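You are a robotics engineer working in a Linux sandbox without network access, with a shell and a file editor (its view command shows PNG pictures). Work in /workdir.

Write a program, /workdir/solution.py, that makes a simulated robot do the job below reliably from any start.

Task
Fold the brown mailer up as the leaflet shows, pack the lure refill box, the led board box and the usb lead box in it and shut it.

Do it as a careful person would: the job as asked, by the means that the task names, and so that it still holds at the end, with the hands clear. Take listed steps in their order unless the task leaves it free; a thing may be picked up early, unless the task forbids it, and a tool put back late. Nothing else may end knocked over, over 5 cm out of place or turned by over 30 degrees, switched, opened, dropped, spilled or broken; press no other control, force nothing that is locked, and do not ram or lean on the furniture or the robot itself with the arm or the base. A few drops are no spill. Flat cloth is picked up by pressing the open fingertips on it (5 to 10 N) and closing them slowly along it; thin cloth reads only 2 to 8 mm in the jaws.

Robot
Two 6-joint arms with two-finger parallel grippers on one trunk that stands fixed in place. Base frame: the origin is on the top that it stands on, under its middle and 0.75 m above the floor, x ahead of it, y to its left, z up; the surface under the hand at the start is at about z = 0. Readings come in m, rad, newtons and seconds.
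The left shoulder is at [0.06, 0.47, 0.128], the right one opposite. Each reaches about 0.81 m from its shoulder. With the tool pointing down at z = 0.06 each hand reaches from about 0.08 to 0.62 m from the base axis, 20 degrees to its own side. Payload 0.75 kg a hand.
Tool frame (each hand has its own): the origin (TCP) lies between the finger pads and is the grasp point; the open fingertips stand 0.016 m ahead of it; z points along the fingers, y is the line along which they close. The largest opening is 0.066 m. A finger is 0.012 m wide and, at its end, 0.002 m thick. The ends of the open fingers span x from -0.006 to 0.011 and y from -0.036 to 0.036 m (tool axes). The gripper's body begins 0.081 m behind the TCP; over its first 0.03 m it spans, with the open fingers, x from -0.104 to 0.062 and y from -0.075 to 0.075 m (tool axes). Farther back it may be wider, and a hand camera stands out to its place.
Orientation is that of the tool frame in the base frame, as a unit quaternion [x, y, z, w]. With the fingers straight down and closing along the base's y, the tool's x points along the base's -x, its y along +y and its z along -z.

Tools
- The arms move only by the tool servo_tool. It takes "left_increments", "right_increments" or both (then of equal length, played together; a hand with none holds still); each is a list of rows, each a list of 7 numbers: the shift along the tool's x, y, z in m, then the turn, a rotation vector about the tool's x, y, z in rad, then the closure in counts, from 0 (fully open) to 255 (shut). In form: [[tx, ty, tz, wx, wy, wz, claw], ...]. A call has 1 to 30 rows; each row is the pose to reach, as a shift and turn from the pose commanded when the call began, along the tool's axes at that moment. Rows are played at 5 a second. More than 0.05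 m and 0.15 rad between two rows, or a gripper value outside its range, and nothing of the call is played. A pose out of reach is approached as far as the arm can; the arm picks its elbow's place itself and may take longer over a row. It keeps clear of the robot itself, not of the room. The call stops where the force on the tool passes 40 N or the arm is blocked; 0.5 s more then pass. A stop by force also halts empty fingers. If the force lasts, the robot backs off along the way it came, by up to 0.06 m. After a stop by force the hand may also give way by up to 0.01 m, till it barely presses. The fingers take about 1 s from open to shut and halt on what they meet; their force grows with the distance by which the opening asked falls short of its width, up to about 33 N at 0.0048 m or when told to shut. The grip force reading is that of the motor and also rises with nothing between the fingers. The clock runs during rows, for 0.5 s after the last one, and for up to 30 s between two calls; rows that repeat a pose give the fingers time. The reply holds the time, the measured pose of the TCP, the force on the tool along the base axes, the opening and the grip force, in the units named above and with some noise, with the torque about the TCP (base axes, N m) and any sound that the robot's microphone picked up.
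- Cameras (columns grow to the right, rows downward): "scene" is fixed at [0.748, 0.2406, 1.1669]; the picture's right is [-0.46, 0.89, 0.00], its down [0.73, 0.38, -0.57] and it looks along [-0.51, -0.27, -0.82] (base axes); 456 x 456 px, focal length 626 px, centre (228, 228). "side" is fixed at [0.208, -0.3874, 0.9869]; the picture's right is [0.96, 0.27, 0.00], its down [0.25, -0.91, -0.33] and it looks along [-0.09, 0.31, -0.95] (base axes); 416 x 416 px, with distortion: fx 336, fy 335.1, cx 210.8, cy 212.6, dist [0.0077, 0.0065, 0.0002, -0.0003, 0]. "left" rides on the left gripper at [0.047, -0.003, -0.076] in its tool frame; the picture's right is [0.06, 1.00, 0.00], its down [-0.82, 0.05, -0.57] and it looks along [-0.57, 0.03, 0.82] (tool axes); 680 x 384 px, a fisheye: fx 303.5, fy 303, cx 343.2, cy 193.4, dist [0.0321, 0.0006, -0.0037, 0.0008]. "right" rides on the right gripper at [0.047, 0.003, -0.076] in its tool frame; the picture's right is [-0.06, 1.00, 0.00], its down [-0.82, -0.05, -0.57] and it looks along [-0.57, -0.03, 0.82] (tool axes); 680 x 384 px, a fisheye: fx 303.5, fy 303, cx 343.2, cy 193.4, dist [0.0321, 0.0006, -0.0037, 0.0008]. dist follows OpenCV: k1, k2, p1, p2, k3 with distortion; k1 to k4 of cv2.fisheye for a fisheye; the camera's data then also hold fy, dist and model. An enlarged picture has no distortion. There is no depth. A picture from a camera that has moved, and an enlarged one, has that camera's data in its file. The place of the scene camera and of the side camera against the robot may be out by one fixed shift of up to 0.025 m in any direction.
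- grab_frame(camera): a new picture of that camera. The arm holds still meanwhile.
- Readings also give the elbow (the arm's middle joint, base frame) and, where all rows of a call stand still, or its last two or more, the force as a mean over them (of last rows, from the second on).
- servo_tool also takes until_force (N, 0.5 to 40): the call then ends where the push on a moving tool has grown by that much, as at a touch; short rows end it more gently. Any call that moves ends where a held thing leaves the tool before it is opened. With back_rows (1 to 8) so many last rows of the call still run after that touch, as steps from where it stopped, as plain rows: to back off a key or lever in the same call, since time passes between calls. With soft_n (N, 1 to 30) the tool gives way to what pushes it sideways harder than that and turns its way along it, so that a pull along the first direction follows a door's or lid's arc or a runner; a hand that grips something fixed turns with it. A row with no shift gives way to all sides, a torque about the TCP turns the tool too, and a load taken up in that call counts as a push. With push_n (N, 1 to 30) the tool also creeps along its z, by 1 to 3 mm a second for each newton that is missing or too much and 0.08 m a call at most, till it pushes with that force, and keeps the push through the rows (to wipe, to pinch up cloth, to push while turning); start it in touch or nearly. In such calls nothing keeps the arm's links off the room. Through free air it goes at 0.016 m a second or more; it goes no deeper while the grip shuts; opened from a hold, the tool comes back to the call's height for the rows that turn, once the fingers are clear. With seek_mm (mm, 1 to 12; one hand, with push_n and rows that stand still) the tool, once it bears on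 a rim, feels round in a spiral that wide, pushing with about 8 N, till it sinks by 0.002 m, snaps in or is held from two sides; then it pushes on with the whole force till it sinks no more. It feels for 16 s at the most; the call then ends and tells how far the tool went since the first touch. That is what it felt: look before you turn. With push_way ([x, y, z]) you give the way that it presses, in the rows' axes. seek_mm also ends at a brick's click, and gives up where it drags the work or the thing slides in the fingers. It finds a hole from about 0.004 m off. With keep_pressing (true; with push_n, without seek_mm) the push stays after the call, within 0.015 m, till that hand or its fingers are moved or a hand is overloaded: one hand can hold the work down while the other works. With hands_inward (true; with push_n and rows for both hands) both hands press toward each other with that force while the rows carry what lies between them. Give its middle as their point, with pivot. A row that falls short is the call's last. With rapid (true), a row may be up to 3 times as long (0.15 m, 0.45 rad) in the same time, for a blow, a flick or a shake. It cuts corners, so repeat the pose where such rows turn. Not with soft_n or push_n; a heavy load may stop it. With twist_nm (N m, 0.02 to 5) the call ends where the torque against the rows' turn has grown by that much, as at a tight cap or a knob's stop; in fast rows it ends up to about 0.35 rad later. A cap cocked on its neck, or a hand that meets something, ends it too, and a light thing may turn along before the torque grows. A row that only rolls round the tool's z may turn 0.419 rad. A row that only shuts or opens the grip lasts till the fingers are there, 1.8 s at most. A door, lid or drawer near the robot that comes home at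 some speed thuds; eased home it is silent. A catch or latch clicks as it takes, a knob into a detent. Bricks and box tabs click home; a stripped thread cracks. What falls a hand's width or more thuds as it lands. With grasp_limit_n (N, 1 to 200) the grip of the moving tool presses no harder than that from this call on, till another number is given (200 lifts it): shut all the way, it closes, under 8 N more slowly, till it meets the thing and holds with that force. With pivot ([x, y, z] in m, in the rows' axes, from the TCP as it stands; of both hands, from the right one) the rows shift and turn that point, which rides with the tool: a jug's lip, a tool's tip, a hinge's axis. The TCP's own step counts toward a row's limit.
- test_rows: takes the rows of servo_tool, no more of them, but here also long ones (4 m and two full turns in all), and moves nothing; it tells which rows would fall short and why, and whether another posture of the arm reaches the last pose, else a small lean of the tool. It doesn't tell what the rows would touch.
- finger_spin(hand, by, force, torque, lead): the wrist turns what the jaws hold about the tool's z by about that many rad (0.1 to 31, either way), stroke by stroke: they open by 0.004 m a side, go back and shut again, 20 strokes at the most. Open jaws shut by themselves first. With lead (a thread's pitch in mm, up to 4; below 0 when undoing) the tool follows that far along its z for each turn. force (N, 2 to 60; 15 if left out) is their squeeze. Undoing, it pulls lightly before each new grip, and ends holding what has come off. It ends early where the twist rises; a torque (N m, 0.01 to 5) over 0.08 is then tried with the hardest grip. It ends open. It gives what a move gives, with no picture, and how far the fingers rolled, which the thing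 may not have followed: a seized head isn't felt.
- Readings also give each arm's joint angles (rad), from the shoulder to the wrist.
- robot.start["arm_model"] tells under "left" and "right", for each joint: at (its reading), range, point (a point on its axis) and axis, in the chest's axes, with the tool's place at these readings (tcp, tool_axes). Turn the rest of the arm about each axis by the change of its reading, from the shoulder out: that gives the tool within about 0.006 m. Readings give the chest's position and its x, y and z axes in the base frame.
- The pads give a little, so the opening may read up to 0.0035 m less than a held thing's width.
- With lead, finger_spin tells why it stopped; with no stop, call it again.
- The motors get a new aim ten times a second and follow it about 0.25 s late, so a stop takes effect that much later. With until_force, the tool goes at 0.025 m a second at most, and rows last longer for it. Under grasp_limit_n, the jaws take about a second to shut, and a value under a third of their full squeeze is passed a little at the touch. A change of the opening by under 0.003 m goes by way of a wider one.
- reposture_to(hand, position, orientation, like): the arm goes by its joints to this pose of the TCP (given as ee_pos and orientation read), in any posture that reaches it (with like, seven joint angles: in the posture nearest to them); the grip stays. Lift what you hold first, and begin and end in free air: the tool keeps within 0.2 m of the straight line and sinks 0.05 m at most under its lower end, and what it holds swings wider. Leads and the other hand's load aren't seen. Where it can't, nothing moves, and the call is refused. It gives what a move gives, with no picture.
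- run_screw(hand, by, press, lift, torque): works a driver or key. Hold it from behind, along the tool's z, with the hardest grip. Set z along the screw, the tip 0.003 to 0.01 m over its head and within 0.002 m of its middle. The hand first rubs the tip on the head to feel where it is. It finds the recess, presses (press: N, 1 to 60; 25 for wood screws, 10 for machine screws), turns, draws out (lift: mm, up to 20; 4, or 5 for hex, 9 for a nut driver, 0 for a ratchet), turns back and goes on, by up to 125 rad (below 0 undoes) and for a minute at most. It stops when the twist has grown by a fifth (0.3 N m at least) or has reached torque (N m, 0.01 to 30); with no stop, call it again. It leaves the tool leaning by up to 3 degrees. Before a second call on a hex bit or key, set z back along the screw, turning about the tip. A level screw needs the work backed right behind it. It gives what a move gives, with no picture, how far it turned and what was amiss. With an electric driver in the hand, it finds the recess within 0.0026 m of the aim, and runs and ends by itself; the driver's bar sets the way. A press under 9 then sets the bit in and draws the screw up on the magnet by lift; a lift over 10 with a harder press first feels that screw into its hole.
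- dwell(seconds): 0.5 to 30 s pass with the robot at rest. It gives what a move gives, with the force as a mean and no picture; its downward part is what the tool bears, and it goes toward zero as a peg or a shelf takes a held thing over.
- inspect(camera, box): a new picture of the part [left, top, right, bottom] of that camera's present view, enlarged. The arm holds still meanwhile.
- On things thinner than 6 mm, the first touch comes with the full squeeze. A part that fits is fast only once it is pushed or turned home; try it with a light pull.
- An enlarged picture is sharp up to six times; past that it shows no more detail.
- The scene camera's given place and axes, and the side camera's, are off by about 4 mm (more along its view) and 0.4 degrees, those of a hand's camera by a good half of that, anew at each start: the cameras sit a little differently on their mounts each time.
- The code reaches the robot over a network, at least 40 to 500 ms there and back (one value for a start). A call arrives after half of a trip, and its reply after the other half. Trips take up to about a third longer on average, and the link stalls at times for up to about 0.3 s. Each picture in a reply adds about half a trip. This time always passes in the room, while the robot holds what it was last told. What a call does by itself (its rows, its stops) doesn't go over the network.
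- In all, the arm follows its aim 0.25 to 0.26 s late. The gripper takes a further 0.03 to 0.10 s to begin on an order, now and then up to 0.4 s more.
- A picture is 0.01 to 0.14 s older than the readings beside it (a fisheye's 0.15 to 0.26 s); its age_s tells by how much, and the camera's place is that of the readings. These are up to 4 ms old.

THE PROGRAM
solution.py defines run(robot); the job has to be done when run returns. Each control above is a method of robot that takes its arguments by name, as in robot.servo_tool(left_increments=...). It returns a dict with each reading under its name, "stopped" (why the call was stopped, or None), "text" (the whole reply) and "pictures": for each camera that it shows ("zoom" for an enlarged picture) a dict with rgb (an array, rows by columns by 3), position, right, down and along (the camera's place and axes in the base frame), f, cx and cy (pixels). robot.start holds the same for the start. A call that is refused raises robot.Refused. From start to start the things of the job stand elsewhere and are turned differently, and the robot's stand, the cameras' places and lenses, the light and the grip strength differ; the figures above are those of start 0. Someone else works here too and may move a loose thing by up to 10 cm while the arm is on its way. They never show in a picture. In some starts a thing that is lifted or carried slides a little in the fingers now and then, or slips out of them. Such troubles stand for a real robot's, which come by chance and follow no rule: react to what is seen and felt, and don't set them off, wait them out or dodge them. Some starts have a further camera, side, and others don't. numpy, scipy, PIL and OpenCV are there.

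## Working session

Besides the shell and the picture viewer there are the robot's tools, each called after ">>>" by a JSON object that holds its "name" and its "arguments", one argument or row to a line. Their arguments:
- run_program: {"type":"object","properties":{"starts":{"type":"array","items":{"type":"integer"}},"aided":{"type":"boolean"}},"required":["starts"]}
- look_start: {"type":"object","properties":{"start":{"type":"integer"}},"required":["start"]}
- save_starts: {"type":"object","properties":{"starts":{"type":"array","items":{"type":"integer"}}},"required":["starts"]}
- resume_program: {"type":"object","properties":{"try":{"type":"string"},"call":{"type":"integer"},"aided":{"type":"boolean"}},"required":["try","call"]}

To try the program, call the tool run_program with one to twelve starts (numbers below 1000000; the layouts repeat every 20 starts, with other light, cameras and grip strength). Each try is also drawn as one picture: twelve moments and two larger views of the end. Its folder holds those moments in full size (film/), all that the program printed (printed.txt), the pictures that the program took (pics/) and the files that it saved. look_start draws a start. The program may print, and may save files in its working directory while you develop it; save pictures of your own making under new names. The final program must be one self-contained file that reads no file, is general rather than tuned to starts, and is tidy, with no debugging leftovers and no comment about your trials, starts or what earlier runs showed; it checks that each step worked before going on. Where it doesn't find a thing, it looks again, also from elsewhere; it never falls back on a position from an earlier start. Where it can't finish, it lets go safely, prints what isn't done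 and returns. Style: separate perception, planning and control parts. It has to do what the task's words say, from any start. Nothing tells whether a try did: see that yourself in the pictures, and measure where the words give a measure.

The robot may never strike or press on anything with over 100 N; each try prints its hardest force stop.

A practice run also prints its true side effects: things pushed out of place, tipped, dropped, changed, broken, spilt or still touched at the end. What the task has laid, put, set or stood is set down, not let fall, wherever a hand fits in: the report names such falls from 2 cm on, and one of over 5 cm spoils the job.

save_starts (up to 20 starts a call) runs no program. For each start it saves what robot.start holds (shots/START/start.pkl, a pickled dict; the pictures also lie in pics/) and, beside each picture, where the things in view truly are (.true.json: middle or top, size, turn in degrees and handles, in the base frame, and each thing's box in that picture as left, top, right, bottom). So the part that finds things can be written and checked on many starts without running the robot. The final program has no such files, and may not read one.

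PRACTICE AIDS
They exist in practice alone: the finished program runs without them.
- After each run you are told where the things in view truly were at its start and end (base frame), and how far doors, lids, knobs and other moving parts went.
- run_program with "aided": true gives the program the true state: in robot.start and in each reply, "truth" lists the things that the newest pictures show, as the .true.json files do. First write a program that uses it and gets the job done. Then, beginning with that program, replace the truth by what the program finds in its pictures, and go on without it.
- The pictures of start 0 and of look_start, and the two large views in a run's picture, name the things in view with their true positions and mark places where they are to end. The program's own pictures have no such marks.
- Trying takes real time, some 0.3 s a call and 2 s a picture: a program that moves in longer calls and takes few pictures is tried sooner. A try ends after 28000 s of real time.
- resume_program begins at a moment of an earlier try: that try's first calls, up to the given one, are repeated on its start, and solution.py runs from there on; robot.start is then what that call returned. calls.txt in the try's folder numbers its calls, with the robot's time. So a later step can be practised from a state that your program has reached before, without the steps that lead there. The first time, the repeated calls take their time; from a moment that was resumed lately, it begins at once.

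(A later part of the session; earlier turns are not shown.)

```bash
cd /workdir; W=220 ./sm 063 50 | tail -30; echo ------; W=220 ./sm 063 66 | tail -50
```

```text
overfold, front 0.0 R:-45,0,-1 TEXT 201 [r2 r F 46 N [201] back+open+leave STOPPED r tip [ 47.5 -34.6 10.6] == FW=85 LFE=-4 RFE=-4 call 209 t=361 46 @17:21:08 
 slide R:-40,0,-1 [ 107.1 -192. 64.9] -> [ 167.1 -112. -165.1] 19 
lift, back 1.14 R:135,46,315,0,0 L:30,0,1 == FW=87 BW=43 LFE=-5 RFE=-4 call 236 t=426 50 @17:23:10 
 slide R:40,0,1 [ 162.8 -104.8 -165.6] -> [ 222.8 -104.8 4.4] 18 
overfold, back 2.41 L:60,68,315,0.25,0 R:x=-158,y=0,210,40,180 == FW=84 BW=87 LFE=-4 LLW=3 RFE=-4 RBE=-13 call 261 t=497 60 @17:25:33 
 slide R:40,0,-1 [ 226.9 -106.2 3.8] -> [ 186.9 -226.2 143.8] 16 
fold, back ear, -1 1.74 R:180,58,135,0.45,20 L:x=125,y=20,270,32,0 == FW=83 BW=72 LFE=-4 LBE=61 RFE=-4 RBE=-11 call 284 t=548 66 @17:27:12 
fold, back ear, -1 1.39 R:180,58,270,0.3,0 L:x=125,y=20,270,32,0 == FW=84 BW=67 LFE=-5 LBE=98 RFE=-4 RBE=-13 call 297 t=573 68 @17:28:06 
fold, front ear, -1 1.31 R:75,0,-1 L:x=125,y=20,270,32,0 == FW=79 BW=71 LFE=93 LBE=97 RFE=-5 RBE=-11 call 315 t=608 71 @17:29:24 
 slide R:40,0,-1 [ 181.2 -217.5 141.5] -> [221.2 -97.5 31.5] 14 
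 slide R:40,0,-1 [219.2 -97.8 31.9] -> [239.2 -37.8 31.9] 4 
fold, back ear, 1 1.67 L:15,58,180,0.3,0 R:x=-125,y=-20,180,0,0 == FW=78 BW=70 LFE=93 LBE=98 RFE=-5 RBE=93 call 351 t=680 89 @17:31:53 
 slide R:40,0,-1 [239.9 -39.7 32.2] -> [219.9 -99.7 -17.8] 8 
fold, front ear, 1 0.5 R:60,0,-1 L:x=-45,y=0,0,0,180 == FW=77 BW=71 LFE=93 LBE=96 RFE=93 RBE=93 call 373 t=730 94 @17:33:28 
right, back 1.09 L:165,38,225,0,0 R:x=45,y=-20,270,16,90 == FW=77 BW=89 LFE=92 LBE=97 RFE=92 RBE=93 call 390 t=758 97 @17:34:28 
 slide R:40,0,-1 [220. -98.9 -18. ] -> [ 160. -258.9 122. ] 15 
roll, inner, -1 2.28 R:0,-30,-1 L:-30,-36,1 TEXT 423 [heard: click, click] == FW=86 BW=84 LFE=90 LBE=90 LOW=90 LWT=80 LIW=100 RFE=93 RBE=93 call 428 t=826 104 @17:37:06 
 slide R:-40,0,-1 [ 163. -250.5 122.5] -> [ 143. -110.5 32.5] 12 
roll, inner, 1 2.57 L:24,-10,1 R:60,0,1 TEXT 450 [the left forearm leant on something, up to 8 N] TEXT 451 [the left forearm leant on something, up to 8 N] TEXT 453 [the left forearm leant on something, up to 25 N] TEXT 
 slide R:40,0,-1 [ 135.5 -118. 37.4] -> [175.5 -98. 147.4] 12 
pack, lure refill box 0.0 L:20,1 == lure refill box call 495 t=941 115 @17:41:28 
pack, led board box 0.0 L:20,1 == led board box call 510 t=970 116 @17:42:19 
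pack, usb lead box 0.0 L:20,1 == usb lead box call 525 t=999 118 @17:43:11 
fold, wing, -1 0.34 R:15,0,-1 L:-60,0,-1 == FW=91 BW=90 LFE=90 LBE=90 LLW=96 LOW=90 LWT=80 LIW=100 RFE=90 RBE=90 ROW=90 RWT=80 RIW=99 call 540 t=1038 119 @17:44:30 
 slide R:-40,0,-1 [173.8 -95.8 145.4] -> [ 193.8 -115.8 45.4] 11 
fold, wing, 1 0.06 L:15,0,-1 R:46,0,-1 == FW=91 BW=91 LFE=90 LBE=90 LLW=92 LOW=90 LWT=80 LIW=100 RFE=90 RBE=90 RLW=97 ROW=90 RWT=80 RIW=99 call 568 t=1100 125 @17:46:49 
fold, tuck 0.54 R:0,0,1 L:x=89,y=18,0,36,45 == FW=90 BW=91 TF=45 LFE=90 LBE=90 LLW=96 LOW=90 LWT=80 LIW=100 RFE=90 RBE=90 RLW=95 ROW=90 RWT=80 RIW=99 call 588 t=1139 129 @17:48:18 
 slide R:10,40,1 [ 194.3 -115.7 46.3] -> [ 194.3 -155.7 -23.7] 8 
close, lid 1.8 R:0,0,1 L:x=0,56,0,-1 TEXT 609 [parted == FW=87 BW=92 L=53 TF=56 LFE=90 LBE=90 LLW=95 LOW=90 LWT=80 LIW=100 RFE=90 RBE=90 RLW=95 ROW=90 RWT=80 RIW=100 call 620 t=1218 137 @17:51:10 
close, lid 0.76 R:0,0,1 L:x=0,56,0,1 KeyError: dev: budget used up
------
overfold, back 2.48 L:120,68,270,0.5,0 R:x=158,y=0,0,40,0 == FW=78 BW=91 LBE=-21 RBE=-21 call 163 t=322 36 @17:19:18 
 slide R:-40,0,1 [ 191.8 -108.2 -50.5] -> [231.8 -88.2 149.5] 21 
fold, back ear, -1 0.83 R:150,58,270,0.3,0 L:x=45,y=-20,270,16,0 == FW=79 BW=75 LBE=93 RBE=-23 call 186 t=381 42 @17:20:58 
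 slide R:-40,0,1 [231.9 -86.1 149.3] -> [ 251.9 -206.1 -40.7] 18 
fold, back ear, 1 2.22 R:15,51,180,0.3,0 L:x=-150,y=20,180,16,180 == FW=78 BW=76 LBE=92 RBE=91 call 209 t=436 48 @17:22:37 
fold, front ear, 1 1.89 R:60,0,-1 L:x=-150,y=20,180,16,180 == FW=74 BW=75 LBE=91 RFE=91 RBE=89 call 222 t=462 50 @17:23:24 
 slide R:-40,0,1 [ 252.7 -201.3 -40.6] -> [ 232.7 -101.3 -160.6] 15 
fold, front ear, -1 0.51 L:60,0,1 R:x=125,y=-20,180,0,180 == FW=78 BW=76 LFE=93 LBE=90 RFE=92 RBE=90 call 250 t=522 55 @17:25:14 
right, back 1.61 R:135,56,315,0,0 L:x=45,y=-20,270,16,90 == FW=78 BW=92 LFE=94 LBE=87 RFE=92 RBE=89 call 264 t=548 57 @17:26:02 
 slide R:-40,0,-1 [ 231.1 -102.5 -161.4] -> [ 211.1 -162.5 138.6] 7 
roll, inner, -1 0.63 R:-12,0,-1 L:-60,-12,-1 TEXT 290 [heard: click, click] == FW=85 BW=87 LFE=90 LBE=90 LOW=90 LWT=80 LIW=99 RFE=91 RBE=89 call 295 t=612 62 @17:28:05 
 slide R:-40,0,-1 [ 210.2 -158.4 138.6] -> [ 130.2 -118.4 28.6] 15 
roll, inner, 1 4.13 L:12,0,1 R:60,0,1 TEXT 317 [the left forearm leant on something, up to 17 N] TEXT 318 [the left forearm leant on something, up to 15 N] TEXT 320 [the left forearm leant on something, up to 36 N, harde
 slide R:-40,0,-1 [ 128.8 -127.8 38.2] -> [188.8 -87.8 148.2] 12 TEXT 338 [hardest press of base, trunk or arm so far: 36 N] TEXT 340 [hardest press of base, trunk or arm so far: 36 N] TEXT 341 [hardest press of base, tr
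pack, lure refill box 0.0 L:20,1 TEXT 346 [hardest press of base, trunk or arm so far: 36 N] TEXT 347 [hardest press of base, trunk or arm so far: 36 N] TEXT 349 [hardest press of base, trunk or arm so far: 36 N] TEXT 35
pack, led board box 0.0 L:20,1 TEXT 362 [hardest press of base, trunk or arm so far: 36 N] TEXT 364 [hardest press of base, trunk or arm so far: 36 N] TEXT 365 [hardest press of base, trunk or arm so far: 36 N] TEXT 366 
pack, led board box 0.0 L:20,1 TEXT 375 [hardest press of base, trunk or arm so far: 36 N] TEXT 377 [hardest press of base, trunk or arm so far: 36 N] TEXT 378 [hardest press of base, trunk or arm so far: 36 N] TEXT 379 
pack, usb lead box 0.0 L:20,1 TEXT 395 [hardest press of base, trunk or arm so far: 36 N] TEXT 397 [hardest press of base, trunk or arm so far: 36 N] TEXT 398 [hardest press of base, trunk or arm so far: 36 N] TEXT 399 [
pack, usb lead box 0.0 L:20,1 TEXT 405 [hardest press of base, trunk or arm so far: 36 N] TEXT 407 [hardest press of base, trunk or arm so far: 36 N] TEXT 408 [hardest press of base, trunk or arm so far: 36 N] TEXT 409 [
 slide L:40,0,1 [186.6 -85.9 148.1] -> [ 166.6 -105.9 158.1] 2 TEXT 421 [hardest press of base, trunk or arm so far: 36 N] TEXT 423 [hardest press of base, trunk or arm so far: 36 N] TEXT 424 [hardest press of base, trun
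pack, usb lead box 0.0 R:20,1 TEXT 429 [hardest press of base, trunk or arm so far: 36 N] TEXT 430 [hardest press of base, trunk or arm so far: 36 N] TEXT 434 [hardest press of base, trunk or arm so far: 36 N] 
pack, usb lead box 0.0 R:20,1 TEXT 439 [hardest press of base, trunk or arm so far: 36 N] TEXT 443 [hardest press of base, trunk or arm so far: 36 N] 
pack, usb lead box 0.0 R:20,1 TEXT 448 [hardest press of base, trunk or arm so far: 36 N] TEXT 452 [hardest press of base, trunk or arm so far: 36 N] 
pack, usb lead box 0.0 R:20,1 TEXT 457 [hardest press of base, trunk or arm so far: 36 N] TEXT 461 [hardest press of base, trunk or arm so far: 36 N] 
pack, usb lead box 0.0 R:20,1 TEXT 466 [hardest press of base, trunk or arm so far: 36 N] TEXT 470 [hardest press of base, trunk or arm so far: 36 N] 
pack, usb lead box 0.0 R:20,1 TEXT 475 [hardest press of base, trunk or arm so far: 36 N] Held up: the usb lead box cannot be packed. TEXT 477 [hardest press of base, trunk or arm so far: 36 N] TEXT 478 [hardest press of
pack, usb lead box 0.0 R:20,1 TEXT 484 [hardest press of base, trunk or arm so far: 36 N] TEXT 488 [hardest press of base, trunk or arm so far: 36 N] 
pack, usb lead box 0.0 R:20,1 TEXT 493 [hardest press of base, trunk or arm so far: 36 N] TEXT 497 [hardest press of base, trunk or arm so far: 36 N] 
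pack, usb lead box 0.0 R:20,1 TEXT 502 [hardest press of base, trunk or arm so far: 36 N] TEXT 506 [hardest press of base, trunk or arm so far: 36 N] 
pack, usb lead box 0.0 R:20,1 TEXT 511 [hardest press of base, trunk or arm so far: 36 N] TEXT 515 [hardest press of base, trunk or arm so far: 36 N] 
pack, usb lead box 0.0 R:20,1 TEXT 520 [hardest press of base, trunk or arm so far: 36 N] TEXT 524 [hardest press of base, trunk or arm so far: 36 N] 
pack, usb lead box 0.0 R:20,1 TEXT 529 [hardest press of base, trunk or arm so far: 36 N] TEXT 533 [hardest press of base, trunk or arm so far: 36 N] 
pack, usb lead box 0.0 R:20,1 TEXT 538 [hardest press of base, trunk or arm so far: 36 N] TEXT 542 [hardest press of base, trunk or arm so far: 36 N] 
pack, usb lead box 0.0 R:20,1 TEXT 547 [hardest press of base, trunk or arm so far: 36 N] Held up: the usb lead box cannot be packed. TEXT 549 [hardest press of base, trunk or arm so far: 36 N] TEXT 550 [hardest press of
pack, usb lead box 0.0 R:20,1 TEXT 556 [hardest press of base, trunk or arm so far: 36 N] TEXT 560 [hardest press of base, trunk or arm so far: 36 N] 
pack, usb lead box 0.0 R:20,1 TEXT 565 [hardest press of base, trunk or arm so far: 36 N] TEXT 569 [hardest press of base, trunk or arm so far: 36 N] 
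pack, usb lead box 0.0 R:20,1 TEXT 574 [hardest press of base, trunk or arm so far: 36 N] TEXT 578 [hardest press of base, trunk or arm so far: 36 N] 
pack, usb lead box 0.0 R:20,1 TEXT 583 [hardest press of base, trunk or arm so far: 36 N] TEXT 587 [hardest press of base, trunk or arm so far: 36 N] 
pack, usb lead box 0.0 R:20,1 TEXT 592 [hardest press of base, trunk or arm so far: 36 N] TEXT 596 [hardest press of base, trunk or arm so far: 36 N] 
pack, usb lead box 0.0 R:20,1 TEXT 601 [hardest press of base, trunk or arm so far: 36 N] TEXT 605 [hardest press of base, trunk or arm so far: 36 N] 
pack, usb lead box 0.0 R:20,1 TEXT 610 [hardest press of base, trunk or arm so far: 36 N] TEXT 614 [hardest press of base, trunk or arm so far: 36 N] 
pack, usb lead box 0.0 R:20,1 TEXT 619 [hardest press of base, trunk or arm so far: 36 N] Held up: the usb lead box cannot be packed. TEXT 621 [hardest press of base, trunk or arm so far: 36 N] TEXT 622 [hardest press of
pack, usb lead box 0.0 R:20,1 TEXT 628 [hardest press of base, trunk or arm so far: 36 N] TEXT 632 [hardest press of base, trunk or arm so far: 36 N] 
pack, usb lead box 0.0 R:20,1 TEXT 637 [hardest press of base, trunk or arm so far: 36 N] TEXT 641 [hardest press of base, trunk or arm so far: 36 N] 
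pack, usb lead box 0.0 R:20,1 TEXT 646 [hardest press of base, trunk or arm so far: 36 N] TEXT 650 [hardest press of base, trunk or arm so far: 36 N] 
pack, usb lead box 0.0 R:20,1 TEXT 655 [hardest press of base, trunk or arm so far: 36 N] TEXT 659 [hardest press of base, trunk or arm so far: 36 N] 
pack, usb lead box 0.0 R:20,1 TEXT 664 [hardest press of base, trunk or arm so far: 36 N] TEXT 668 [hardest press of base, trunk or arm so far: 36 N] 
pack, usb lead box 0.0 R:20,1 TEXT 673 [hardest press of base, trunk or arm so far: 36 N] TEXT 677 [hardest press of base, trunk or arm so far: 36 N] 
pack, usb lead box 0.0 R:20,1 TEXT 682 [hardest press of base, trunk or arm so far: 36 N] TEXT 686 [hardest press of base, trunk or arm so far: 36 N] 
pack, usb lead box 0.0 R:20,1 TEXT 691 [hardest press of base, trunk or arm so far: 36 N] Held up: the usb lead box cannot be packed. TEXT 693 [hardest press of base, trunk or arm so far: 36 N] TEXT 694 [hardest press of
```

```bash
cd /workdir; W=220 ./sm 063 41 | tail -50; echo ------; W=220 ./sm 063 55 | tail -70
```

```text
== cal call 42 t=73 14 @17:10:55 
pry up, front 0.31 R:-103,0,-1 == FW=13 call 51 t=96 16 @17:11:43 
lift, front 1.34 R:-30,-16,1 == FW=22 call 60 t=113 17 @17:12:13 
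lift, front 1.37 R:-30,-16,1 TEXT 66 [parted == FW=44 call 70 t=129 18 @17:12:45 
lift, front 1.28 R:-30,-16,-1 == FW=64 call 80 t=150 19 @17:13:27 
overfold, front 0.0 R:-45,0,-1 == FW=83 call 89 t=180 20 @17:14:16 
 slide R:40,0,-1 [ 100.1 -117.1 29.7] -> [ 300.1 -177.1 149.7] 13 
 slide R:-40,0,-1 [ 297.9 -175.7 149.9] -> [ 77.9 -195.7 -170.1] 14 
 slide R:40,0,1 [ 78.5 -193.6 -170. ] -> [ 298.5 -173.6 150. ] 14 
lift, back 2.5 R:150,52,45,0,0 L:-30,-24,-1 == FW=82 LLW=32 call 138 t=296 31 @17:17:47 
lift, back 2.27 R:150,52,90,0,0 L:-30,-24,1 == FW=82 LLW=32 call 160 t=351 37 @17:19:28 
lift, back 2.44 R:150,52,135,0,0 L:-30,-24,-1 == FW=82 LLW=33 call 182 t=408 43 @17:21:15 
 slide R:-40,0,-1 [ 260.3 -133.2 140.3] -> [ 300.3 -173.2 150.3] 4 
lift, back 1.89 R:150,52,90,0,0 L:-30,-24,-1 == FW=82 LLW=32 call 212 t=478 49 @17:23:19 
 slide R:40,30,-1 [ 283.2 -162.7 143.8] -> [ 103.2 -102.7 -156.2] 16 
lift, back 1.36 R:135,46,135,0,0 L:30,12,-1 == FW=83 LLW=32 call 243 t=551 55 @17:25:49 
 slide R:40,30,1 [ 91.7 -95.9 -159.3] -> [ 271.7 -155.9 150.7] 16 
lift, back 2.49 R:150,52,45,0,0 L:-30,-24,-1 == FW=82 LLW=32 call 278 t=631 62 @17:28:24 KeyError: dev: stuck
------
== cal call 42 t=69 15 @17:11:28 
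pry up, front 0.65 R:-103,-20,-1 == call 51 t=90 17 @17:12:08 
pry up, front 0.6 R:-103,-20,-1 TEXT 57 [parted == call 61 t=109 18 @17:12:49 
pry up, front 0.94 R:-103,-10,-1 == FW=12 call 71 t=128 19 @17:13:29 
lift, front 1.5 R:-62,0,-1 TEXT 77 [r10 r F 40 N [77] fold STOPPED r tip [ 62.4 -79.7 19.4] == FW=16 call 80 t=139 19 @17:13:51 
lift, front 1.4 R:-62,0,1 == FW=33 call 90 t=154 20 @17:14:18 
lift, front 1.7 R:-30,0,-1 TEXT 95 [parted == FW=68 call 99 t=172 21 @17:14:54 
overfold, front 0.89 R:-45,0,-1 TEXT 105 [r15 r F 40 N [105] fold STOPPED r tip [ 45.4 -31.4 8.1] TEXT 106 [r4 r F 40 N == FW=102 call 108 t=185 22 @17:15:21 
 slide R:40,0,1 [ 86.8 -182.7 5.4] -> [ 86.8 -102.7 -154.6] 17 
 slide R:40,0,-1 [ 82.7 -149.5 9. ] -> [ 142.7 -129.5 -151. ] 21 
lift, back 1.27 R:135,46,90,0,0 L:60,0,1 == FW=73 BW=36 call 157 t=273 36 @17:18:25 
 slide L:40,30,-1 [ 131. -131.3 -152.5] -> [ 171. -171.3 -132.5] 3 
 slide R:-40,-30,1 [ 171.4 -164.1 -133. ] -> [211.4 -84.1 -63. ] 9 
overfold, back 1.9 L:135,58,45,0,0 R:x=158,y=0,0,40,180 == FW=68 BW=90 call 192 t=345 46 @17:20:44 
fold, back ear, 1 1.96 R:15,58,90,0.3,0 L:x=-45,y=-20,270,16,0 == FW=73 BW=76 LBE=-22 RBE=78 call 205 t=375 51 @17:21:39 
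fold, back ear, 1 1.17 R:0,58,90,0.3,0 L:x=-45,y=0,60,0,180 == FW=74 BW=75 LBE=-21 RBE=89 call 218 t=397 53 @17:22:21 
 slide R:-40,0,1 [208.3 -85.9 -62.5] -> [ 308.3 -145.9 147.5] 16 
fold, back ear, -1 1.23 R:135,58,270,0.45,0 L:x=150,y=-20,270,0,0 == FW=72 BW=86 LBE=76 LLW=57 RBE=93 call 242 t=450 60 @17:24:09 
 slide R:40,0,1 [ 298.4 -157.6 143.7] -> [218.4 -97.6 113.7] 5 
fold, back ear, -1 1.74 R:225,51,0,0.6,20 L:x=150,y=-20,90,0,180 == FW=69 BW=73 LBE=90 LLW=57 RBE=94 call 265 t=494 67 @17:25:35 
fold, front ear, -1 0.45 R:45,0,-1 L:x=45,y=-20,270,0,0 == FW=68 BW=73 LFE=90 LBE=90 LLW=57 RBE=93 call 284 t=526 70 @17:26:43 
fold, front ear, 1 0.79 L:75,0,1 R:x=-150,y=-20,0,0,180 == FW=68 BW=73 LFE=90 LBE=90 LLW=57 RFE=92 RBE=93 call 302 t=558 73 @17:27:50 
 slide R:40,0,1 [208.1 -92.9 112.3] -> [ 228.1 -172.9 -67.7] 19 
unfold, wing, -1 1.0 L:199.5,60,1 R:x=0,y=-20,180,0,0 == FW=69 BW=71 LFE=92 LBE=91 LLW=5 RFE=93 RBE=94 call 325 t=604 78 @17:29:33 
right, back 0.48 L:135,56,225,0,0 R:x=-45,y=-20,240,16,45 == FW=67 BW=92 LFE=92 LBE=92 LLW=5 RFE=93 RBE=91 call 338 t=624 81 @17:30:15 
 slide R:40,0,1 [ 223.7 -174.6 -67.1] -> [ 183.7 -214.6 142.9] 16 
roll, inner, -1 1.55 R:-24,0,-1 L:-30,-24,-1 == FW=71 BW=74 LFE=87 LBE=90 LLW=59 LOW=51 LWT=53 LIW=43 RFE=93 RBE=93 call 386 t=701 91 @17:33:18 
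 slide R:-40,0,1 [ 195.5 -238.6 143.3] -> [ 255.5 -178.6 -66.7] 16 
unfold, wing, -1 1.22 L:174.5,60,1 R:x=125,y=-20,30,16,0 == FW=69 BW=71 LFE=82 LBE=86 LOW=51 LWT=50 LIW=46 RFE=92 RBE=92 call 409 t=748 95 @17:34:47 
right, back 0.86 L:135,56,225,0,0 R:x=120,y=-20,30,46,270 == FW=70 BW=92 LFE=82 LBE=85 LOW=50 LWT=50 LIW=46 RFE=93 RBE=95 call 423 t=780 97 @17:35:51 
 slide R:-40,0,1 [ 252.3 -182.2 -64.8] -> [ 212.3 -182.2 155.2] 15 
roll, inner, -1 0.75 R:-24,0,-1 L:-60,-12,-1 TEXT 441 [r8 r F 48 N [441] raise STOPPED r tip [-76.8 -26.6 76.4] == FW=73 BW=89 LFE=86 LBE=80 LOW=47 LWT=48 LIW=46 RFE=91 RBE=92 call 446 t=826 103 @17:37:23 
roll, inner, -1 1.1 R:-24,0,-1 L:-45,-24,1 TEXT 457 [r10 r F 48 N [457] raise STOPPED r tip [-77.2 -26.4 76.9] == FW=72 BW=87 LFE=86 LBE=77 LOW=47 LWT=48 LIW=45 RFE=92 RBE=92 call 462 t=849 104 @17:38:10 Held up: the arm
roll, inner, -1 0.9 R:-12,0,-1 L:-45,-24,1 TEXT 480 [r10 r F 49 N [480] raise STOPPED r tip [-75.1 -14.3 76.7] == FW=72 BW=86 LFE=88 LBE=82 LOW=47 LWT=46 LIW=46 RFE=93 RBE=93 call 485 t=887 113 @17:39:30 
roll, inner, -1 1.25 R:-24,0,-1 L:-30,-36,1 TEXT 496 [r10 r F 44 N [496] raise STOPPED r tip [-75.5 -26.1 79.7] == FW=72 BW=86 LFE=86 LBE=82 LOW=47 LWT=46 LIW=46 RFE=94 RBE=92 call 501 t=908 115 @17:40:19 KeyError: dev: 
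```

```bash
cd /workdir; cat src/h_job.py
```

```text
# ======================================================================================
# The job
# ======================================================================================

COMFORTABLE = 2.0


class Job(Bench):
    """Plans each move, plays it, and looks whether it worked."""

    def __init__(self, robot):
        super().__init__(robot)
        self.agenda, self.setbacks, self.legs = Agenda(), 0, {}

    def prepare(self, moves):
        """One of the moves and a plan for it; only where nothing else will do, it may brush the lid."""
        for brush in (0, 10, 25):
            if found := self.arrange(moves, brush):
                return found
        raise Trouble(f"the arms cannot get at the mailer to {moves[0]}")

    def arrange(self, moves, brush):
        """The same, or None; where all moves are awkward or impossible, the mailer is slid first."""
        for slid in range(6):
            best, steps = None, []
            for move in moves:
                steps.append(move.step(Shape(self.mailer.folds, brush=brush)).varied(self.rng, 0.3 * min(self.setbacks, 3)))
                plan = steps[-1].choose(self.chains, self.room, self.mailer.place)
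                if plan and plan.cost < COMFORTABLE + 0.5 * slid:
                    return move, plan
                if plan and (best is None or plan.cost < best[1].cost):
                    best = move, plan
            if slid == 5:
                break
            slides = Slides(self.shape, self.mailer.place, self.chains, self.room, self.rng)
            way = next(filter(None, (slides.toward(step, best[1].cost - 0.4 if best else np.inf) for step in steps)), None)
            if way is None:
                break
            self.slide(*way)
        return best

    def hover(self, *choices):
        """Bring the hands to where their strokes begin and look; tells whether the mailer is still as planned for."""
        planned = self.mailer
        goals = {choice.side: (choice.joints[0], choice.strokes.openings[0]) for choice in choices}
        self.park(*(SHOULDERS.keys() - goals.keys()))
        if not self.travel(goals, (25,)):
            self.park(*goals)
            if not self.travel(goals):
                self.observe()
                return False
        eyes = [OTHER[side] if self.arms[side].loaded else side for side in goals]
        if not self.glance(eyes) and not self.glance([*eyes, *self.fixed]):
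            self.observe()
            if planned.offset(self.mailer) > 12 or not self.travel(goals):
                return False
        return planned.offset(self.mailer) < 12

    def play(self, choice, *legs, stride=9.0, **options):
        keys = choice.keys(self.place_for(choice.side), *legs)
        if keys:
            self.legs[choice.side] = legs[-1]
        return not keys or self.driver.follow(choice.side, keys, stride, **options)

    def bear(self, choice, *legs):
        """Where a hand that presses down has met the card higher or lower than believed, let it press anew from there."""
        arm = self.arms[choice.side]
        for _ in range(3 if arm.push[2] < -8 else 0):
            height = apply(arm.tool, TIP * Z)[2] - apply(arm.chain.tool(arm.wanted), TIP * Z)[2]
            if abs(height) < 2.5 or height < 0 and np.linalg.norm(arm.force) > 25:
                break
            self.slips[choice.side] = self.slips.get(choice.side, 0) - (height - np.sign(height)) * Z
            if not self.driver.follow(choice.side, choice.keys(self.place_for(choice.side), *legs)[-1:], hold=1):
                return False
        return True

    def take(self, choice):
        """From hovering to the first touch and the grip; a pinch has to feel the card."""
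        arm, limit = self.arms[choice.side], choice.strokes.grip[0]
        if not self.play(choice, "hover", "near", hold=1):
            return False
        if limit < 200:
            gripped = self.play(choice, "set") and self.bear(choice, "set") and self.play(choice, "grip", hold=1, grasp_limit_n=limit)
        else:
            gripped = self.play(choice, "set", "grip", hold=1, grasp_limit_n=limit) and self.bear(choice, "set", "grip")
        return gripped and (arm.grip != CARD or 0.3 < arm.opening < 8)

    def let_go(self, choice):
        if not self.play(choice, "back", "open", "leave") and not self.play(choice, "open", "leave"):
            self.back_off(choice.side, choice.strokes.openings[-1])

    def slide(self, grip, places):
        """Take hold of the mailer and slide it through the places."""
        if not self.hover(grip):
            return
        arm = self.arms[grip.side]
        if self.take(grip):
            keys = sliding_keys(grip, places, arm.chain, self.room)
            self.driver.follow(grip.side, keys, 16)
            reached = places[np.argmin([np.abs(difference(key.tool, arm.tool)) @ vec(1, 1, 1, 100, 100, 100) for key in keys])]
            self.mailer = self.mailer.moved(reached)
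            self.seen = self.seen.moved(blend(reached, places[0], 0.4 * arm.push.any()))
        self.let_go(grip)
        self.check([grip.side], "front")

    def check(self, sides, crease):
        if crease == "lid" or not self.glance([*sides, "scene"], crease):
            self.observe(crease)

    def latch(self, work):
        """Squeeze a rolled wall and work it up and down till its tabs are heard to click home."""
        for attempt in range(3):
            if attempt:
                self.play(work, "ease", hold=1)
            self.play(work, "clamp", hold=3)
            self.play(work, "latch", hold=1)
            if self.driver.heard.count("click") >= 2:
                return

    def stroke(self, work, hold):
        """Play a stroke, with the other hand holding the mailer if need be; tells whether nothing stopped it."""
        def holder(leg, **options):
            return hold is None or self.play(hold, leg, **options)

        strokes = work.strokes
        if not ((hold is None or self.take(hold)) and holder("rock", stride=6, hold=2) and self.take(work)
                and holder("down", stride=6) and holder("shift") and self.play(work, "raise")
                and self.play(work, "fold", stride=strokes.stride, hold=2 + 5 * min(strokes.wait, 1), grasp_limit_n=strokes.grip[1])):
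            return False
        if work.keys(self.mailer.place, "finish"):
            self.let_go(hold)
            self.mailer, self.seen = (Mailer(self.mailer.place, shape.folds) for shape in (strokes.shape_after("fold"), strokes.left_at("fold")))
            hold = self.park(hold.side)
            if not self.play(work, "finish", stride=6, hold=3):
                return False
            self.latch(work)
        if strokes.wait > 1:
            self.robot.dwell(seconds=strokes.wait - 1)
        self.let_go(work)
        if hold:
            self.let_go(hold)
        return True

    def carry_out(self, moves):
        """Make one of the moves and measure what came of it; gives the move."""
        for _ in range(5):
            move, (_, work, hold) = self.prepare(moves)
            choices = [work] if hold is None else [hold, work]
            self.setbacks += 1
            if not self.hover(*choices):
                continue
            self.driver.heard, self.legs[work.side], before = "", "hover", self.mailer.folds[move.crease]
            if whole := self.stroke(work, hold):
                after = work.strokes.shape_after("leave")
                for arm in self.arms.values():
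                    arm.boldness = 1.0
            else:
                after = work.strokes.left_at(self.legs[work.side])
                for choice in choices[::-1]:
                    self.back_off(choice.side, max(self.arms[choice.side].opening, choice.strokes.openings[-1]))
            self.agenda.note(move, whole, self.driver.heard)
            self.firm = latched(self.agenda.clicked)
            self.mailer = Mailer(self.mailer.place, after.folds).folded(self.firm)
            self.check([choice.side for choice in choices], move.crease)
            if abs(self.mailer.folds[move.crease] - before) > rad(5):
                self.setbacks = 0
            return move
        raise Trouble("the hands cannot get to the mailer")

    def work_off(self, due):
        """Make moves till none is due."""
        while moves := due(self.shape):
            if self.agenda.tries[moves[0].name] >= 18:
                raise Trouble(f"it does not work to {moves[0]}")
            self.carry_out(moves)

    # ---- Packing ----

    def fetch(self, parcel, pick, planned):
        """Look at the box once more from above and lift it; gives where it stood, or None if it is not in the hand.

        A box that lies too close to another is only dragged clear.
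        """
        side, arm = pick.side, self.arms[pick.side]
        self.park(OTHER[side])
        if not self.travel({side: (pick.joints[0], OPEN)}):
            return None
        view = self.shoot(side)
        found = find_parcel([view], parcel, planned, 24, self.support)
        place = min((found.place, found.place @ planar(0, 0, np.pi)), key=lambda place: np.abs(place - planned).sum())
        if found.score < SPOTTED or joint_room(arm.chain.joints(pick.keys(place, "set")[0].tool)) < -0.05:
            return None
        free = elbow_room(parcel, place, self.neighbours(view, parcel, place), self.support)
        if free is not None:
            self.driver.follow(side, pick.keys(place, "over"), hold=1)
            self.driver.follow(side, pick.keys(place, "press") + pick.keys(free, "press"), 6, hold=1)
            self.driver.follow(side, pick.keys(free, "over") + pick.keys(free, "hover"))
            return None
        self.driver.follow(side, pick.keys(place, "hover", "near"), hold=1)
        if self.driver.follow(side, pick.keys(place, "set"), 8, hold=1):
            self.driver.follow(side, pick.keys(place, "grip"), hold=3, grasp_limit_n=pick.strokes.grip[0])
            arm.loaded = bool(abs(arm.opening + 1.5 - parcel.size[0]) < 8)
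        if not arm.loaded:
            self.back_off(side, OPEN)
            return None
        self.driver.follow(side, pick.keys(place, "leave"))
        return place

    def set_down(self, side, down, opened):
        self.driver.follow(side, down, 8, hold=1)
        self.arms[side].loaded = False
        self.driver.follow(side, opened, 14)

    def put_back(self, pick, place):
        if self.travel({pick.side: (pick.joints[0], OPEN)}):
            self.set_down(pick.side, pick.keys(place, "grip"), pick.keys(place, "set") + pick.keys(place, "hover"))

    def stow(self, step):
        """Carry the box that is in the hand to the mailer and set it down in it; tells whether that could be done."""
        for _ in range(3):
            plan = step.choose(self.chains, self.room, self.mailer.place)
            if plan and self.hover(plan.work):
                put, place = plan.work, self.mailer.place
                self.set_down(put.side, put.keys(place, "hover", "near", "set"), put.keys(place, "open", "leave"))
                return True
        return False

    def shows(self, side, parcel, near):
        """Whether this hand's camera shows the box close to a pose, in the mailer."""
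        found = find_parcel([self.shoot(side)], parcel, near, 32, self.support)
        return found.score > 0.7 * SPOTTED and self.is_inside(found.place)

    def pack(self, parcel):
        """Put a box into the mailer, on top of those that are there."""
        near = self.room.board
        for _ in range(8):
            near = self.locate(parcel, near)
            if self.is_inside(near):
                break
            pick, near, step = packing(self.shape, parcel, self.level, near, self.chains, self.room)
            self.prepare([Move(("pack", parcel.name), None, lambda shape: step)])
            try:
                place = self.fetch(parcel, pick, near)
                if place is None:
                    continue
                if not self.stow(step):
                    self.put_back(pick, place)
                    continue
                near = self.mailer.place
                if self.shows(pick.side, parcel, near):
                    break
            except Slipped:
                near = self.arms[pick.side].tool
                self.back_off(pick.side, OPEN)
        else:
            raise Trouble(f"the {parcel.name} cannot be packed")
        self.level += parcel.size[2]

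    # ---- The whole ----

    def raise_walls(self):
        self.work_off(self.agenda.walls)

    def shut(self):
        """Shut the lid, and see that it stays so with the hands clear."""
        for _ in range(4):
            self.work_off(self.agenda.lid)
            self.park(*SHOULDERS)
            self.robot.dwell(seconds=5)
            self.observe("lid")
            if not self.agenda.lid(self.shape):
                return
        raise Trouble("the lid does not stay shut")

    def stand_down(self):
        """Set down what a hand still carries, open both hands and draw them up."""
        for side, arm in self.arms.items():
            with contextlib.suppress(Trouble, self.robot.Refused):
                if arm.loaded:
                    tool = arm.tool
                    low = nudged(tool, vec(0, 0, self.support(tool[None])[0] + 5 - apply(tool, TIP * Z)[2], 0, 0, 0))
                    self.set_down(side, [Key(low, arm.grip, squeeze=OPEN)], [Key(low, OPEN), Key(tool, OPEN)])
                if self.room and not self.is_parked(side):
                    self.back_off(side, OPEN)
        if self.room:
            with contextlib.suppress(Trouble, self.robot.Refused):
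                self.park(*SHOULDERS)


def run(robot):
    job = Job(robot)
    steps = [("find the things", job.survey), ("fold up the mailer's walls", job.raise_walls),
             *((f"pack the {parcel.name}", functools.partial(job.pack, parcel)) for parcel in PARCELS),
             ("shut the mailer", job.shut)]
    for attempt in range(4):
        try:
            if attempt and steps[0][1] != job.survey:
                job.observe()
            while steps:
                steps[0][1]()
                del steps[0]
        except (Trouble, robot.Refused, ArithmeticError, ValueError, IndexError) as trouble:
            print(f"Held up: {trouble}.")
            job.stand_down()
        else:
            return print("The mailer is folded up, packed and shut.")
    print(f"Not done: {'; '.join(name for name, _ in steps)}.")
```

```bash
cd /workdir; W=200 ./lg 063 66 "pack, led board" | sed 's/TEXT [0-9]* \[hardest[^]]*\]//' | grep -v '^\s*$' | head -120
```

```text
(no output)
```

```bash
cd /workdir; cat src/e_umoves.py
```

```text
# ---- What is to be done next, by the leaflet's order ----

EARS = [(ear, s) for ear in ("back ear", "front ear") for s in SIDES]
WINGS = [("wing", s) for s in SIDES]


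class Move(namedtuple("Move", "name crease step")):
    """name is a verb and its object; step makes a Step for a shape."""

    def __str__(self):
        verb, thing = self.name
        return f"{verb} the {thing if isinstance(thing, str) else ('left ', 'right ')[thing[1] > 0] + thing[0]}"


def front_holds(shape, places, course):
    return pinches(shape, "front", places, course, range(-48, 49, 12))


def rocking(shape, s, degrees):
    """The course on which a hand that holds the front wall tilts the mailer, so that a finger can go in under side s."""
    return [("rock", shape.rocked(s, degrees), NO_FORCE), ("down", shape, NO_FORCE)]


def prying_front(shape, tries):
    return Step(pries(shape, *[(2, 9, 4), (1.3, 8, 3), (2.8, 10, 5), (1.7, 11, 6), (0.5, 7, 4), (3.5, 9, 2)][tries % 6]))


def lifting_front(shape, tries):
    """The fingers keep off the front wall's notch."""
    return Step(scissors(shape, "front", (-62, -30, 30, 62), *((45, 25) if shape.degrees("front") > 32 else (52, 16))))


def overfolding_front(shape, tries):
    return Step(cracks(shape, "front", (-45, 0, 45), min(154 + 5 * tries, 164)))


def lifting_back(shape, tries, s):
    """Raise back wall and lid together by a wing's far corner, where the back wall's crease is the first to give."""
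    level = shape.but({"tipped": 0})
    lifted = level.but({"back": max(shape.degrees("back") + 8, 24)})
    holds = then_straddle(front_holds(shape, (-60, -30, 30, 60), rocking(level, s, 12)), level, 18)
    holds.costs += np.abs(holds.ways.along + s * 60) / 150
    angle = max(86, lifted.degrees("back") + 10)
    return Step(pushes(level, "back", angle, ["lid", *WINGS], {0: (72, s * 90)}, (46, 52), 3, lifted, push=11), holds)


def overfolding_back(shape, tries, s):
    """The fingers take the lid by a wing and then move onto the back wall, so that the lid's own crease holds."""
    spots = {65: (72, s * 95), 110: (22, s * 62), 138: (-9, s * 55)}
    holds = presses(shape, (-158, -146, 146, 158), [0], 14, (20, 30, 40), opening=60)
    holds.costs += np.abs(holds.ways.x - s * 100) / 500
    strokes = pushes(shape, "back", min(148 + 4 * tries, 160), ["lid", *WINGS], spots, (38, 48, 58, 68), 10, push=9)
    strokes.hard = True
    return Step(strokes, holds)


def hooks_wing(strokes, shape, s):
    """From 0 to 1, how near each push on a back ear comes to getting behind the lid's wing, which leans in with the wall."""
    wing = card_points(shape.but({"back": 108}).frames)[CARD_PANELS == NAMES.index(("wing", s))]
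    behind = np.vstack([wing[::2] + depth * Y for depth in range(0, 90, 15)])
    square = np.argmin([abs(phase.shape.degrees(("back ear", s)) - 85) + 90 * (phase.leg != "fold") for phase in strokes.phases])
    return ramp(vec(*(hand_distances(tool, 0, behind).min() for tool in strokes.poses[square])), 0, -13) ** 2


def folding_ear(shape, tries, name):
    """Fold an ear so far that it rests square; one that stands out would bar the side wall's way."""
    ear, s = name
    if ear == "front ear":
        strokes = clasps(shape, name, min(165 + 4 * tries, 172), (43, 36), FRONT_Y - 25, (45, 60, 75, 90), 1, 8 + 5 * (tries % 3), 80)
    else:
        spots = {0: (40, -s * (BACK_Y + 30)), 120: (42, -s * (BACK_Y + 24))}
        strokes = pushes(shape, name, min(163 + 4 * tries, 171), [name], spots, (44, 51, 58), 1, follows=(0.3, 0.45, 0.6), gives=12)
        strokes.costs += 1.5 * hooks_wing(strokes, shape, s)
    holds = presses(shape, -s * vec(0, 45, 125, 150), (-20, 0, 20), 19, opening=62)
    holds.costs += np.abs(holds.ways.x) / 250
    return Step(strokes, holds)


def unfolding_wing(shape, tries, s):
    """A wing that has been bent in too early would bar the side wall's way."""
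    wing = ("wing", s)
    course = [("fold", led, NO_FORCE) for led in shape.toward({wing: max(-14 - 8 * tries, -35)}, 5)[1:]]
    strokes = pinches(shape, wing, -s * (LID_Y + vec(55, 80)), [*course, ("back", shape.but({wing: 0}), NO_FORCE)], range(-75, 76, 15))
    return Step(strokes, presses(shape, -s * vec(0, 45, 125, 150), (-20, 0, 20), 19, opening=62))


def righting_back(shape, tries, s):
    """The side wall's top strip can only cap the ears of walls that stand upright."""
    strokes = pushes(shape, "back", 98, ["lid", *WINGS], {0: (72, s * 95)}, (20, 38, 56), min(10 * tries, 30), rest=84)
    return Step(strokes, presses(shape, (-120, -45, 45, 120), [-20], 16))


def rolling(shape, tries, s):
    """The front wall is held upright meanwhile, or its ear would prop up the top strip."""
    inner, places = ("inner", s), s * vec(30, 45, 60)
    course = [("down", shape.but({"front": 90}), -8 * Z)]
    if shape.at(inner, PANELS[inner].length, 0)[2] > 32:
        return Step(rolls(shape, s), front_holds(shape, places, course))
    lifted = shape.but({("outer", s): 14, ("top", s): 6, inner: 6})
    return Step(rolls(shape, s, lifted), front_holds(shape, places, rocking(shape, s, 11 if is_rolled(shape, -s) else 8.5) + course))


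def seating(shape, tries, s):
    """Press the rolled wall's tabs into their slots, with the fingertips across its top."""
    strokes = presses(shape, [s * 88], (-8, -16), 18 + 3 * tries, (0, 12, 24), level=WALL + CARD, opening=44, leg="fold")
    strokes.costs += np.where(np.abs(strokes.tools[:, 0, 1, 1]) > 0.99, 0, np.inf)
    return Step(strokes)


def folding_wing(shape, tries, s):
    holds = front_holds(shape, (-60, -46, 46, 60), [("down", shape.but({"front": 90}), -8 * Z)])
    return Step(clasps(shape, ("wing", s), min(160 + 5 * tries, 170), (40, 40), LID_Y + 50, (0, 15, 30, 45), 10), holds)


def folding_tuck(shape, tries):
    """The flap is folded only so far that it springs back against the front wall, which keeps the lid shut."""
    angle = 90 + 10 * tries
    course = [("fold", led, NO_FORCE) for led in shape.toward({"tuck": angle}, 7)[1:]]
    course += [("back", led, NO_FORCE) for led in shape.but({"tuck": angle}).toward({"tuck": settled(angle)}, 4)[1:]]
    holds = presses(shape, (-89, 89), (0, 18), 14, (36, 48, 60), level=WALL + CARD)
    return Step(pinches(shape, "tuck", (-40, 0, 40), course, range(-60, 61, 15)), holds)


def closing(shape, tries):
    return Step(closes(shape, min(5 * tries, 10)), backstops(shape) if lid_angle(shape) < TUCKED else None)


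def packing(shape, parcel, level, place, chains, room):
    """The most comfortable way to lift the box at this place, that place (which may be turned about), and the step to stow it."""
    trial = stows(shape, parcel, level, GRASPS)
    strokes = picks(parcel, GRASPS[[trial.sound(i) for i in range(len(GRASPS))]])
    options = [(pick, turned) for turned in (place, place @ planar(0, 0, np.pi))
               for chain in chains.values() for pick in Step.playable(strokes, chain, turned)]
    for pick, turned in sorted(options, key=lambda option: option[0].cost):
        chain = chains[pick.side]
        if room.arm_gap(chain, chain.joints(pose(p=35 * Z) @ turned @ strokes.tools[pick.index]), OPEN).min() > 0:
            return pick, turned, Stowing(stows(shape, parcel, level, strokes.ways[[pick.index]]), pick.side, place)
    raise Trouble(f"the {parcel.name} is out of reach")


def bend(shape, s):
    return shape.degrees(("top", s)) + shape.degrees(("inner", s))


def is_rolled(shape, s):
    return shape.degrees(("outer", s)) > 80 and bend(shape, s) > 165


def latched(sides):
    """The angles of the creases that are fixed once the tabs of these sides are in their slots."""
    angles = {"front ear": 90, "back ear": 90, "outer": 90, "top": 80, "inner": 99.5}
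    return {(part, s): rad(angle) for part, angle in angles.items() for s in sides}


class Agenda:
    """Tells which moves are due for a shape. A crease that has been tried is let off with a little less each time."""

    def __init__(self):
        self.tries, self.broken, self.clicked = Counter(), Counter(), set()

    def note(self, move, whole, sounds):
        """Take note of a move that has been made wholly or broken off, and of what was heard meanwhile."""
        self.tries[move.name] += 1
        self.broken[move.name] += not whole
        if move.name[0] == "roll":
            self.tries["seat", ("top", move.crease[1])] = 0
        if move.name[0] in ("roll", "seat") and "click" in sounds:
            self.clicked.add(move.crease[1])

    def short(self, shape, crease, name, degrees, leeway=1.5):
        return shape.degrees(crease) < degrees - leeway * (self.tries[name, crease] - 0.6 * self.broken[name, crease])

    def move(self, name, crease, step, *more):
        return Move((name, crease), crease, lambda shape: step(shape, self.tries[name, crease], *more))

    def walls(self, shape):
        """The moves of which one is due for the four walls to stand; none when they do."""
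        short, move = functools.partial(self.short, shape), self.move
        if all(shape.degrees(ear) < 45 for ear in EARS):
            if shape.degrees("front") < 6:
                return [move("pry up", "front", prying_front)]
            if shape.degrees("back") < 3 and short("front", "lift", 58):
                return [move("lift", "front", lifting_front)]
            if shape.degrees("back") < 3 and short("front", "overfold", 84, 14):
                return [move("overfold", "front", overfolding_front)]
            if shape.degrees("back") < 20 or shape.folds.get("tipped"):
                return [move("lift", "back", lifting_back, s) for s in SIDES]
            if short("back", "overfold", 87, 2.5):
                return [move("overfold", "back", overfolding_back, s) for s in SIDES]
        open_sides = [s for s in SIDES if not is_rolled(shape, s)]
        for s in set(SIDES) - set(open_sides) - self.clicked:
            if self.tries["seat", ("top", s)] < 2:
                return [move("seat", ("top", s), seating, s)]
        loose = [ear for ear in EARS if ear[1] in open_sides and short(ear, "fold", 81)]
        if loose:
            return [move("fold", ear, folding_ear, ear) for ear in loose if ear[0] == "back ear" or ("back ear", ear[1]) not in loose]
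        bent = [s for s in open_sides if shape.degrees(("wing", s)) > 18 + 12 * self.tries["unfold", ("wing", s)]]
        if bent:
            return [move("unfold", ("wing", s), unfolding_wing, s) for s in bent]
        if len(open_sides) == 2 and short("back", "right", 83, 3):
            return [move("right", "back", righting_back, s) for s in SIDES]
        return [move("roll", ("inner", s), rolling, s) for s in open_sides]

    def lid(self, shape):
        """The moves of which one is due for the lid to be shut with wings and flap inside; none when it is."""
        if lid_angle(shape) >= np.interp(self.tries["close", "lid"], (1, 4), (86, 81)):
            return []
        if lid_angle(shape) < 35:
            loose = [wing for wing in WINGS if self.short(shape, wing, "fold", 88)]
            if loose:
                return [self.move("fold", wing, folding_wing, wing[1]) for wing in loose]
            if self.short(shape, "tuck", "fold", 30):
                return [self.move("fold", "tuck", folding_tuck)]
        return [self.move("close", "lid", closing)]
```

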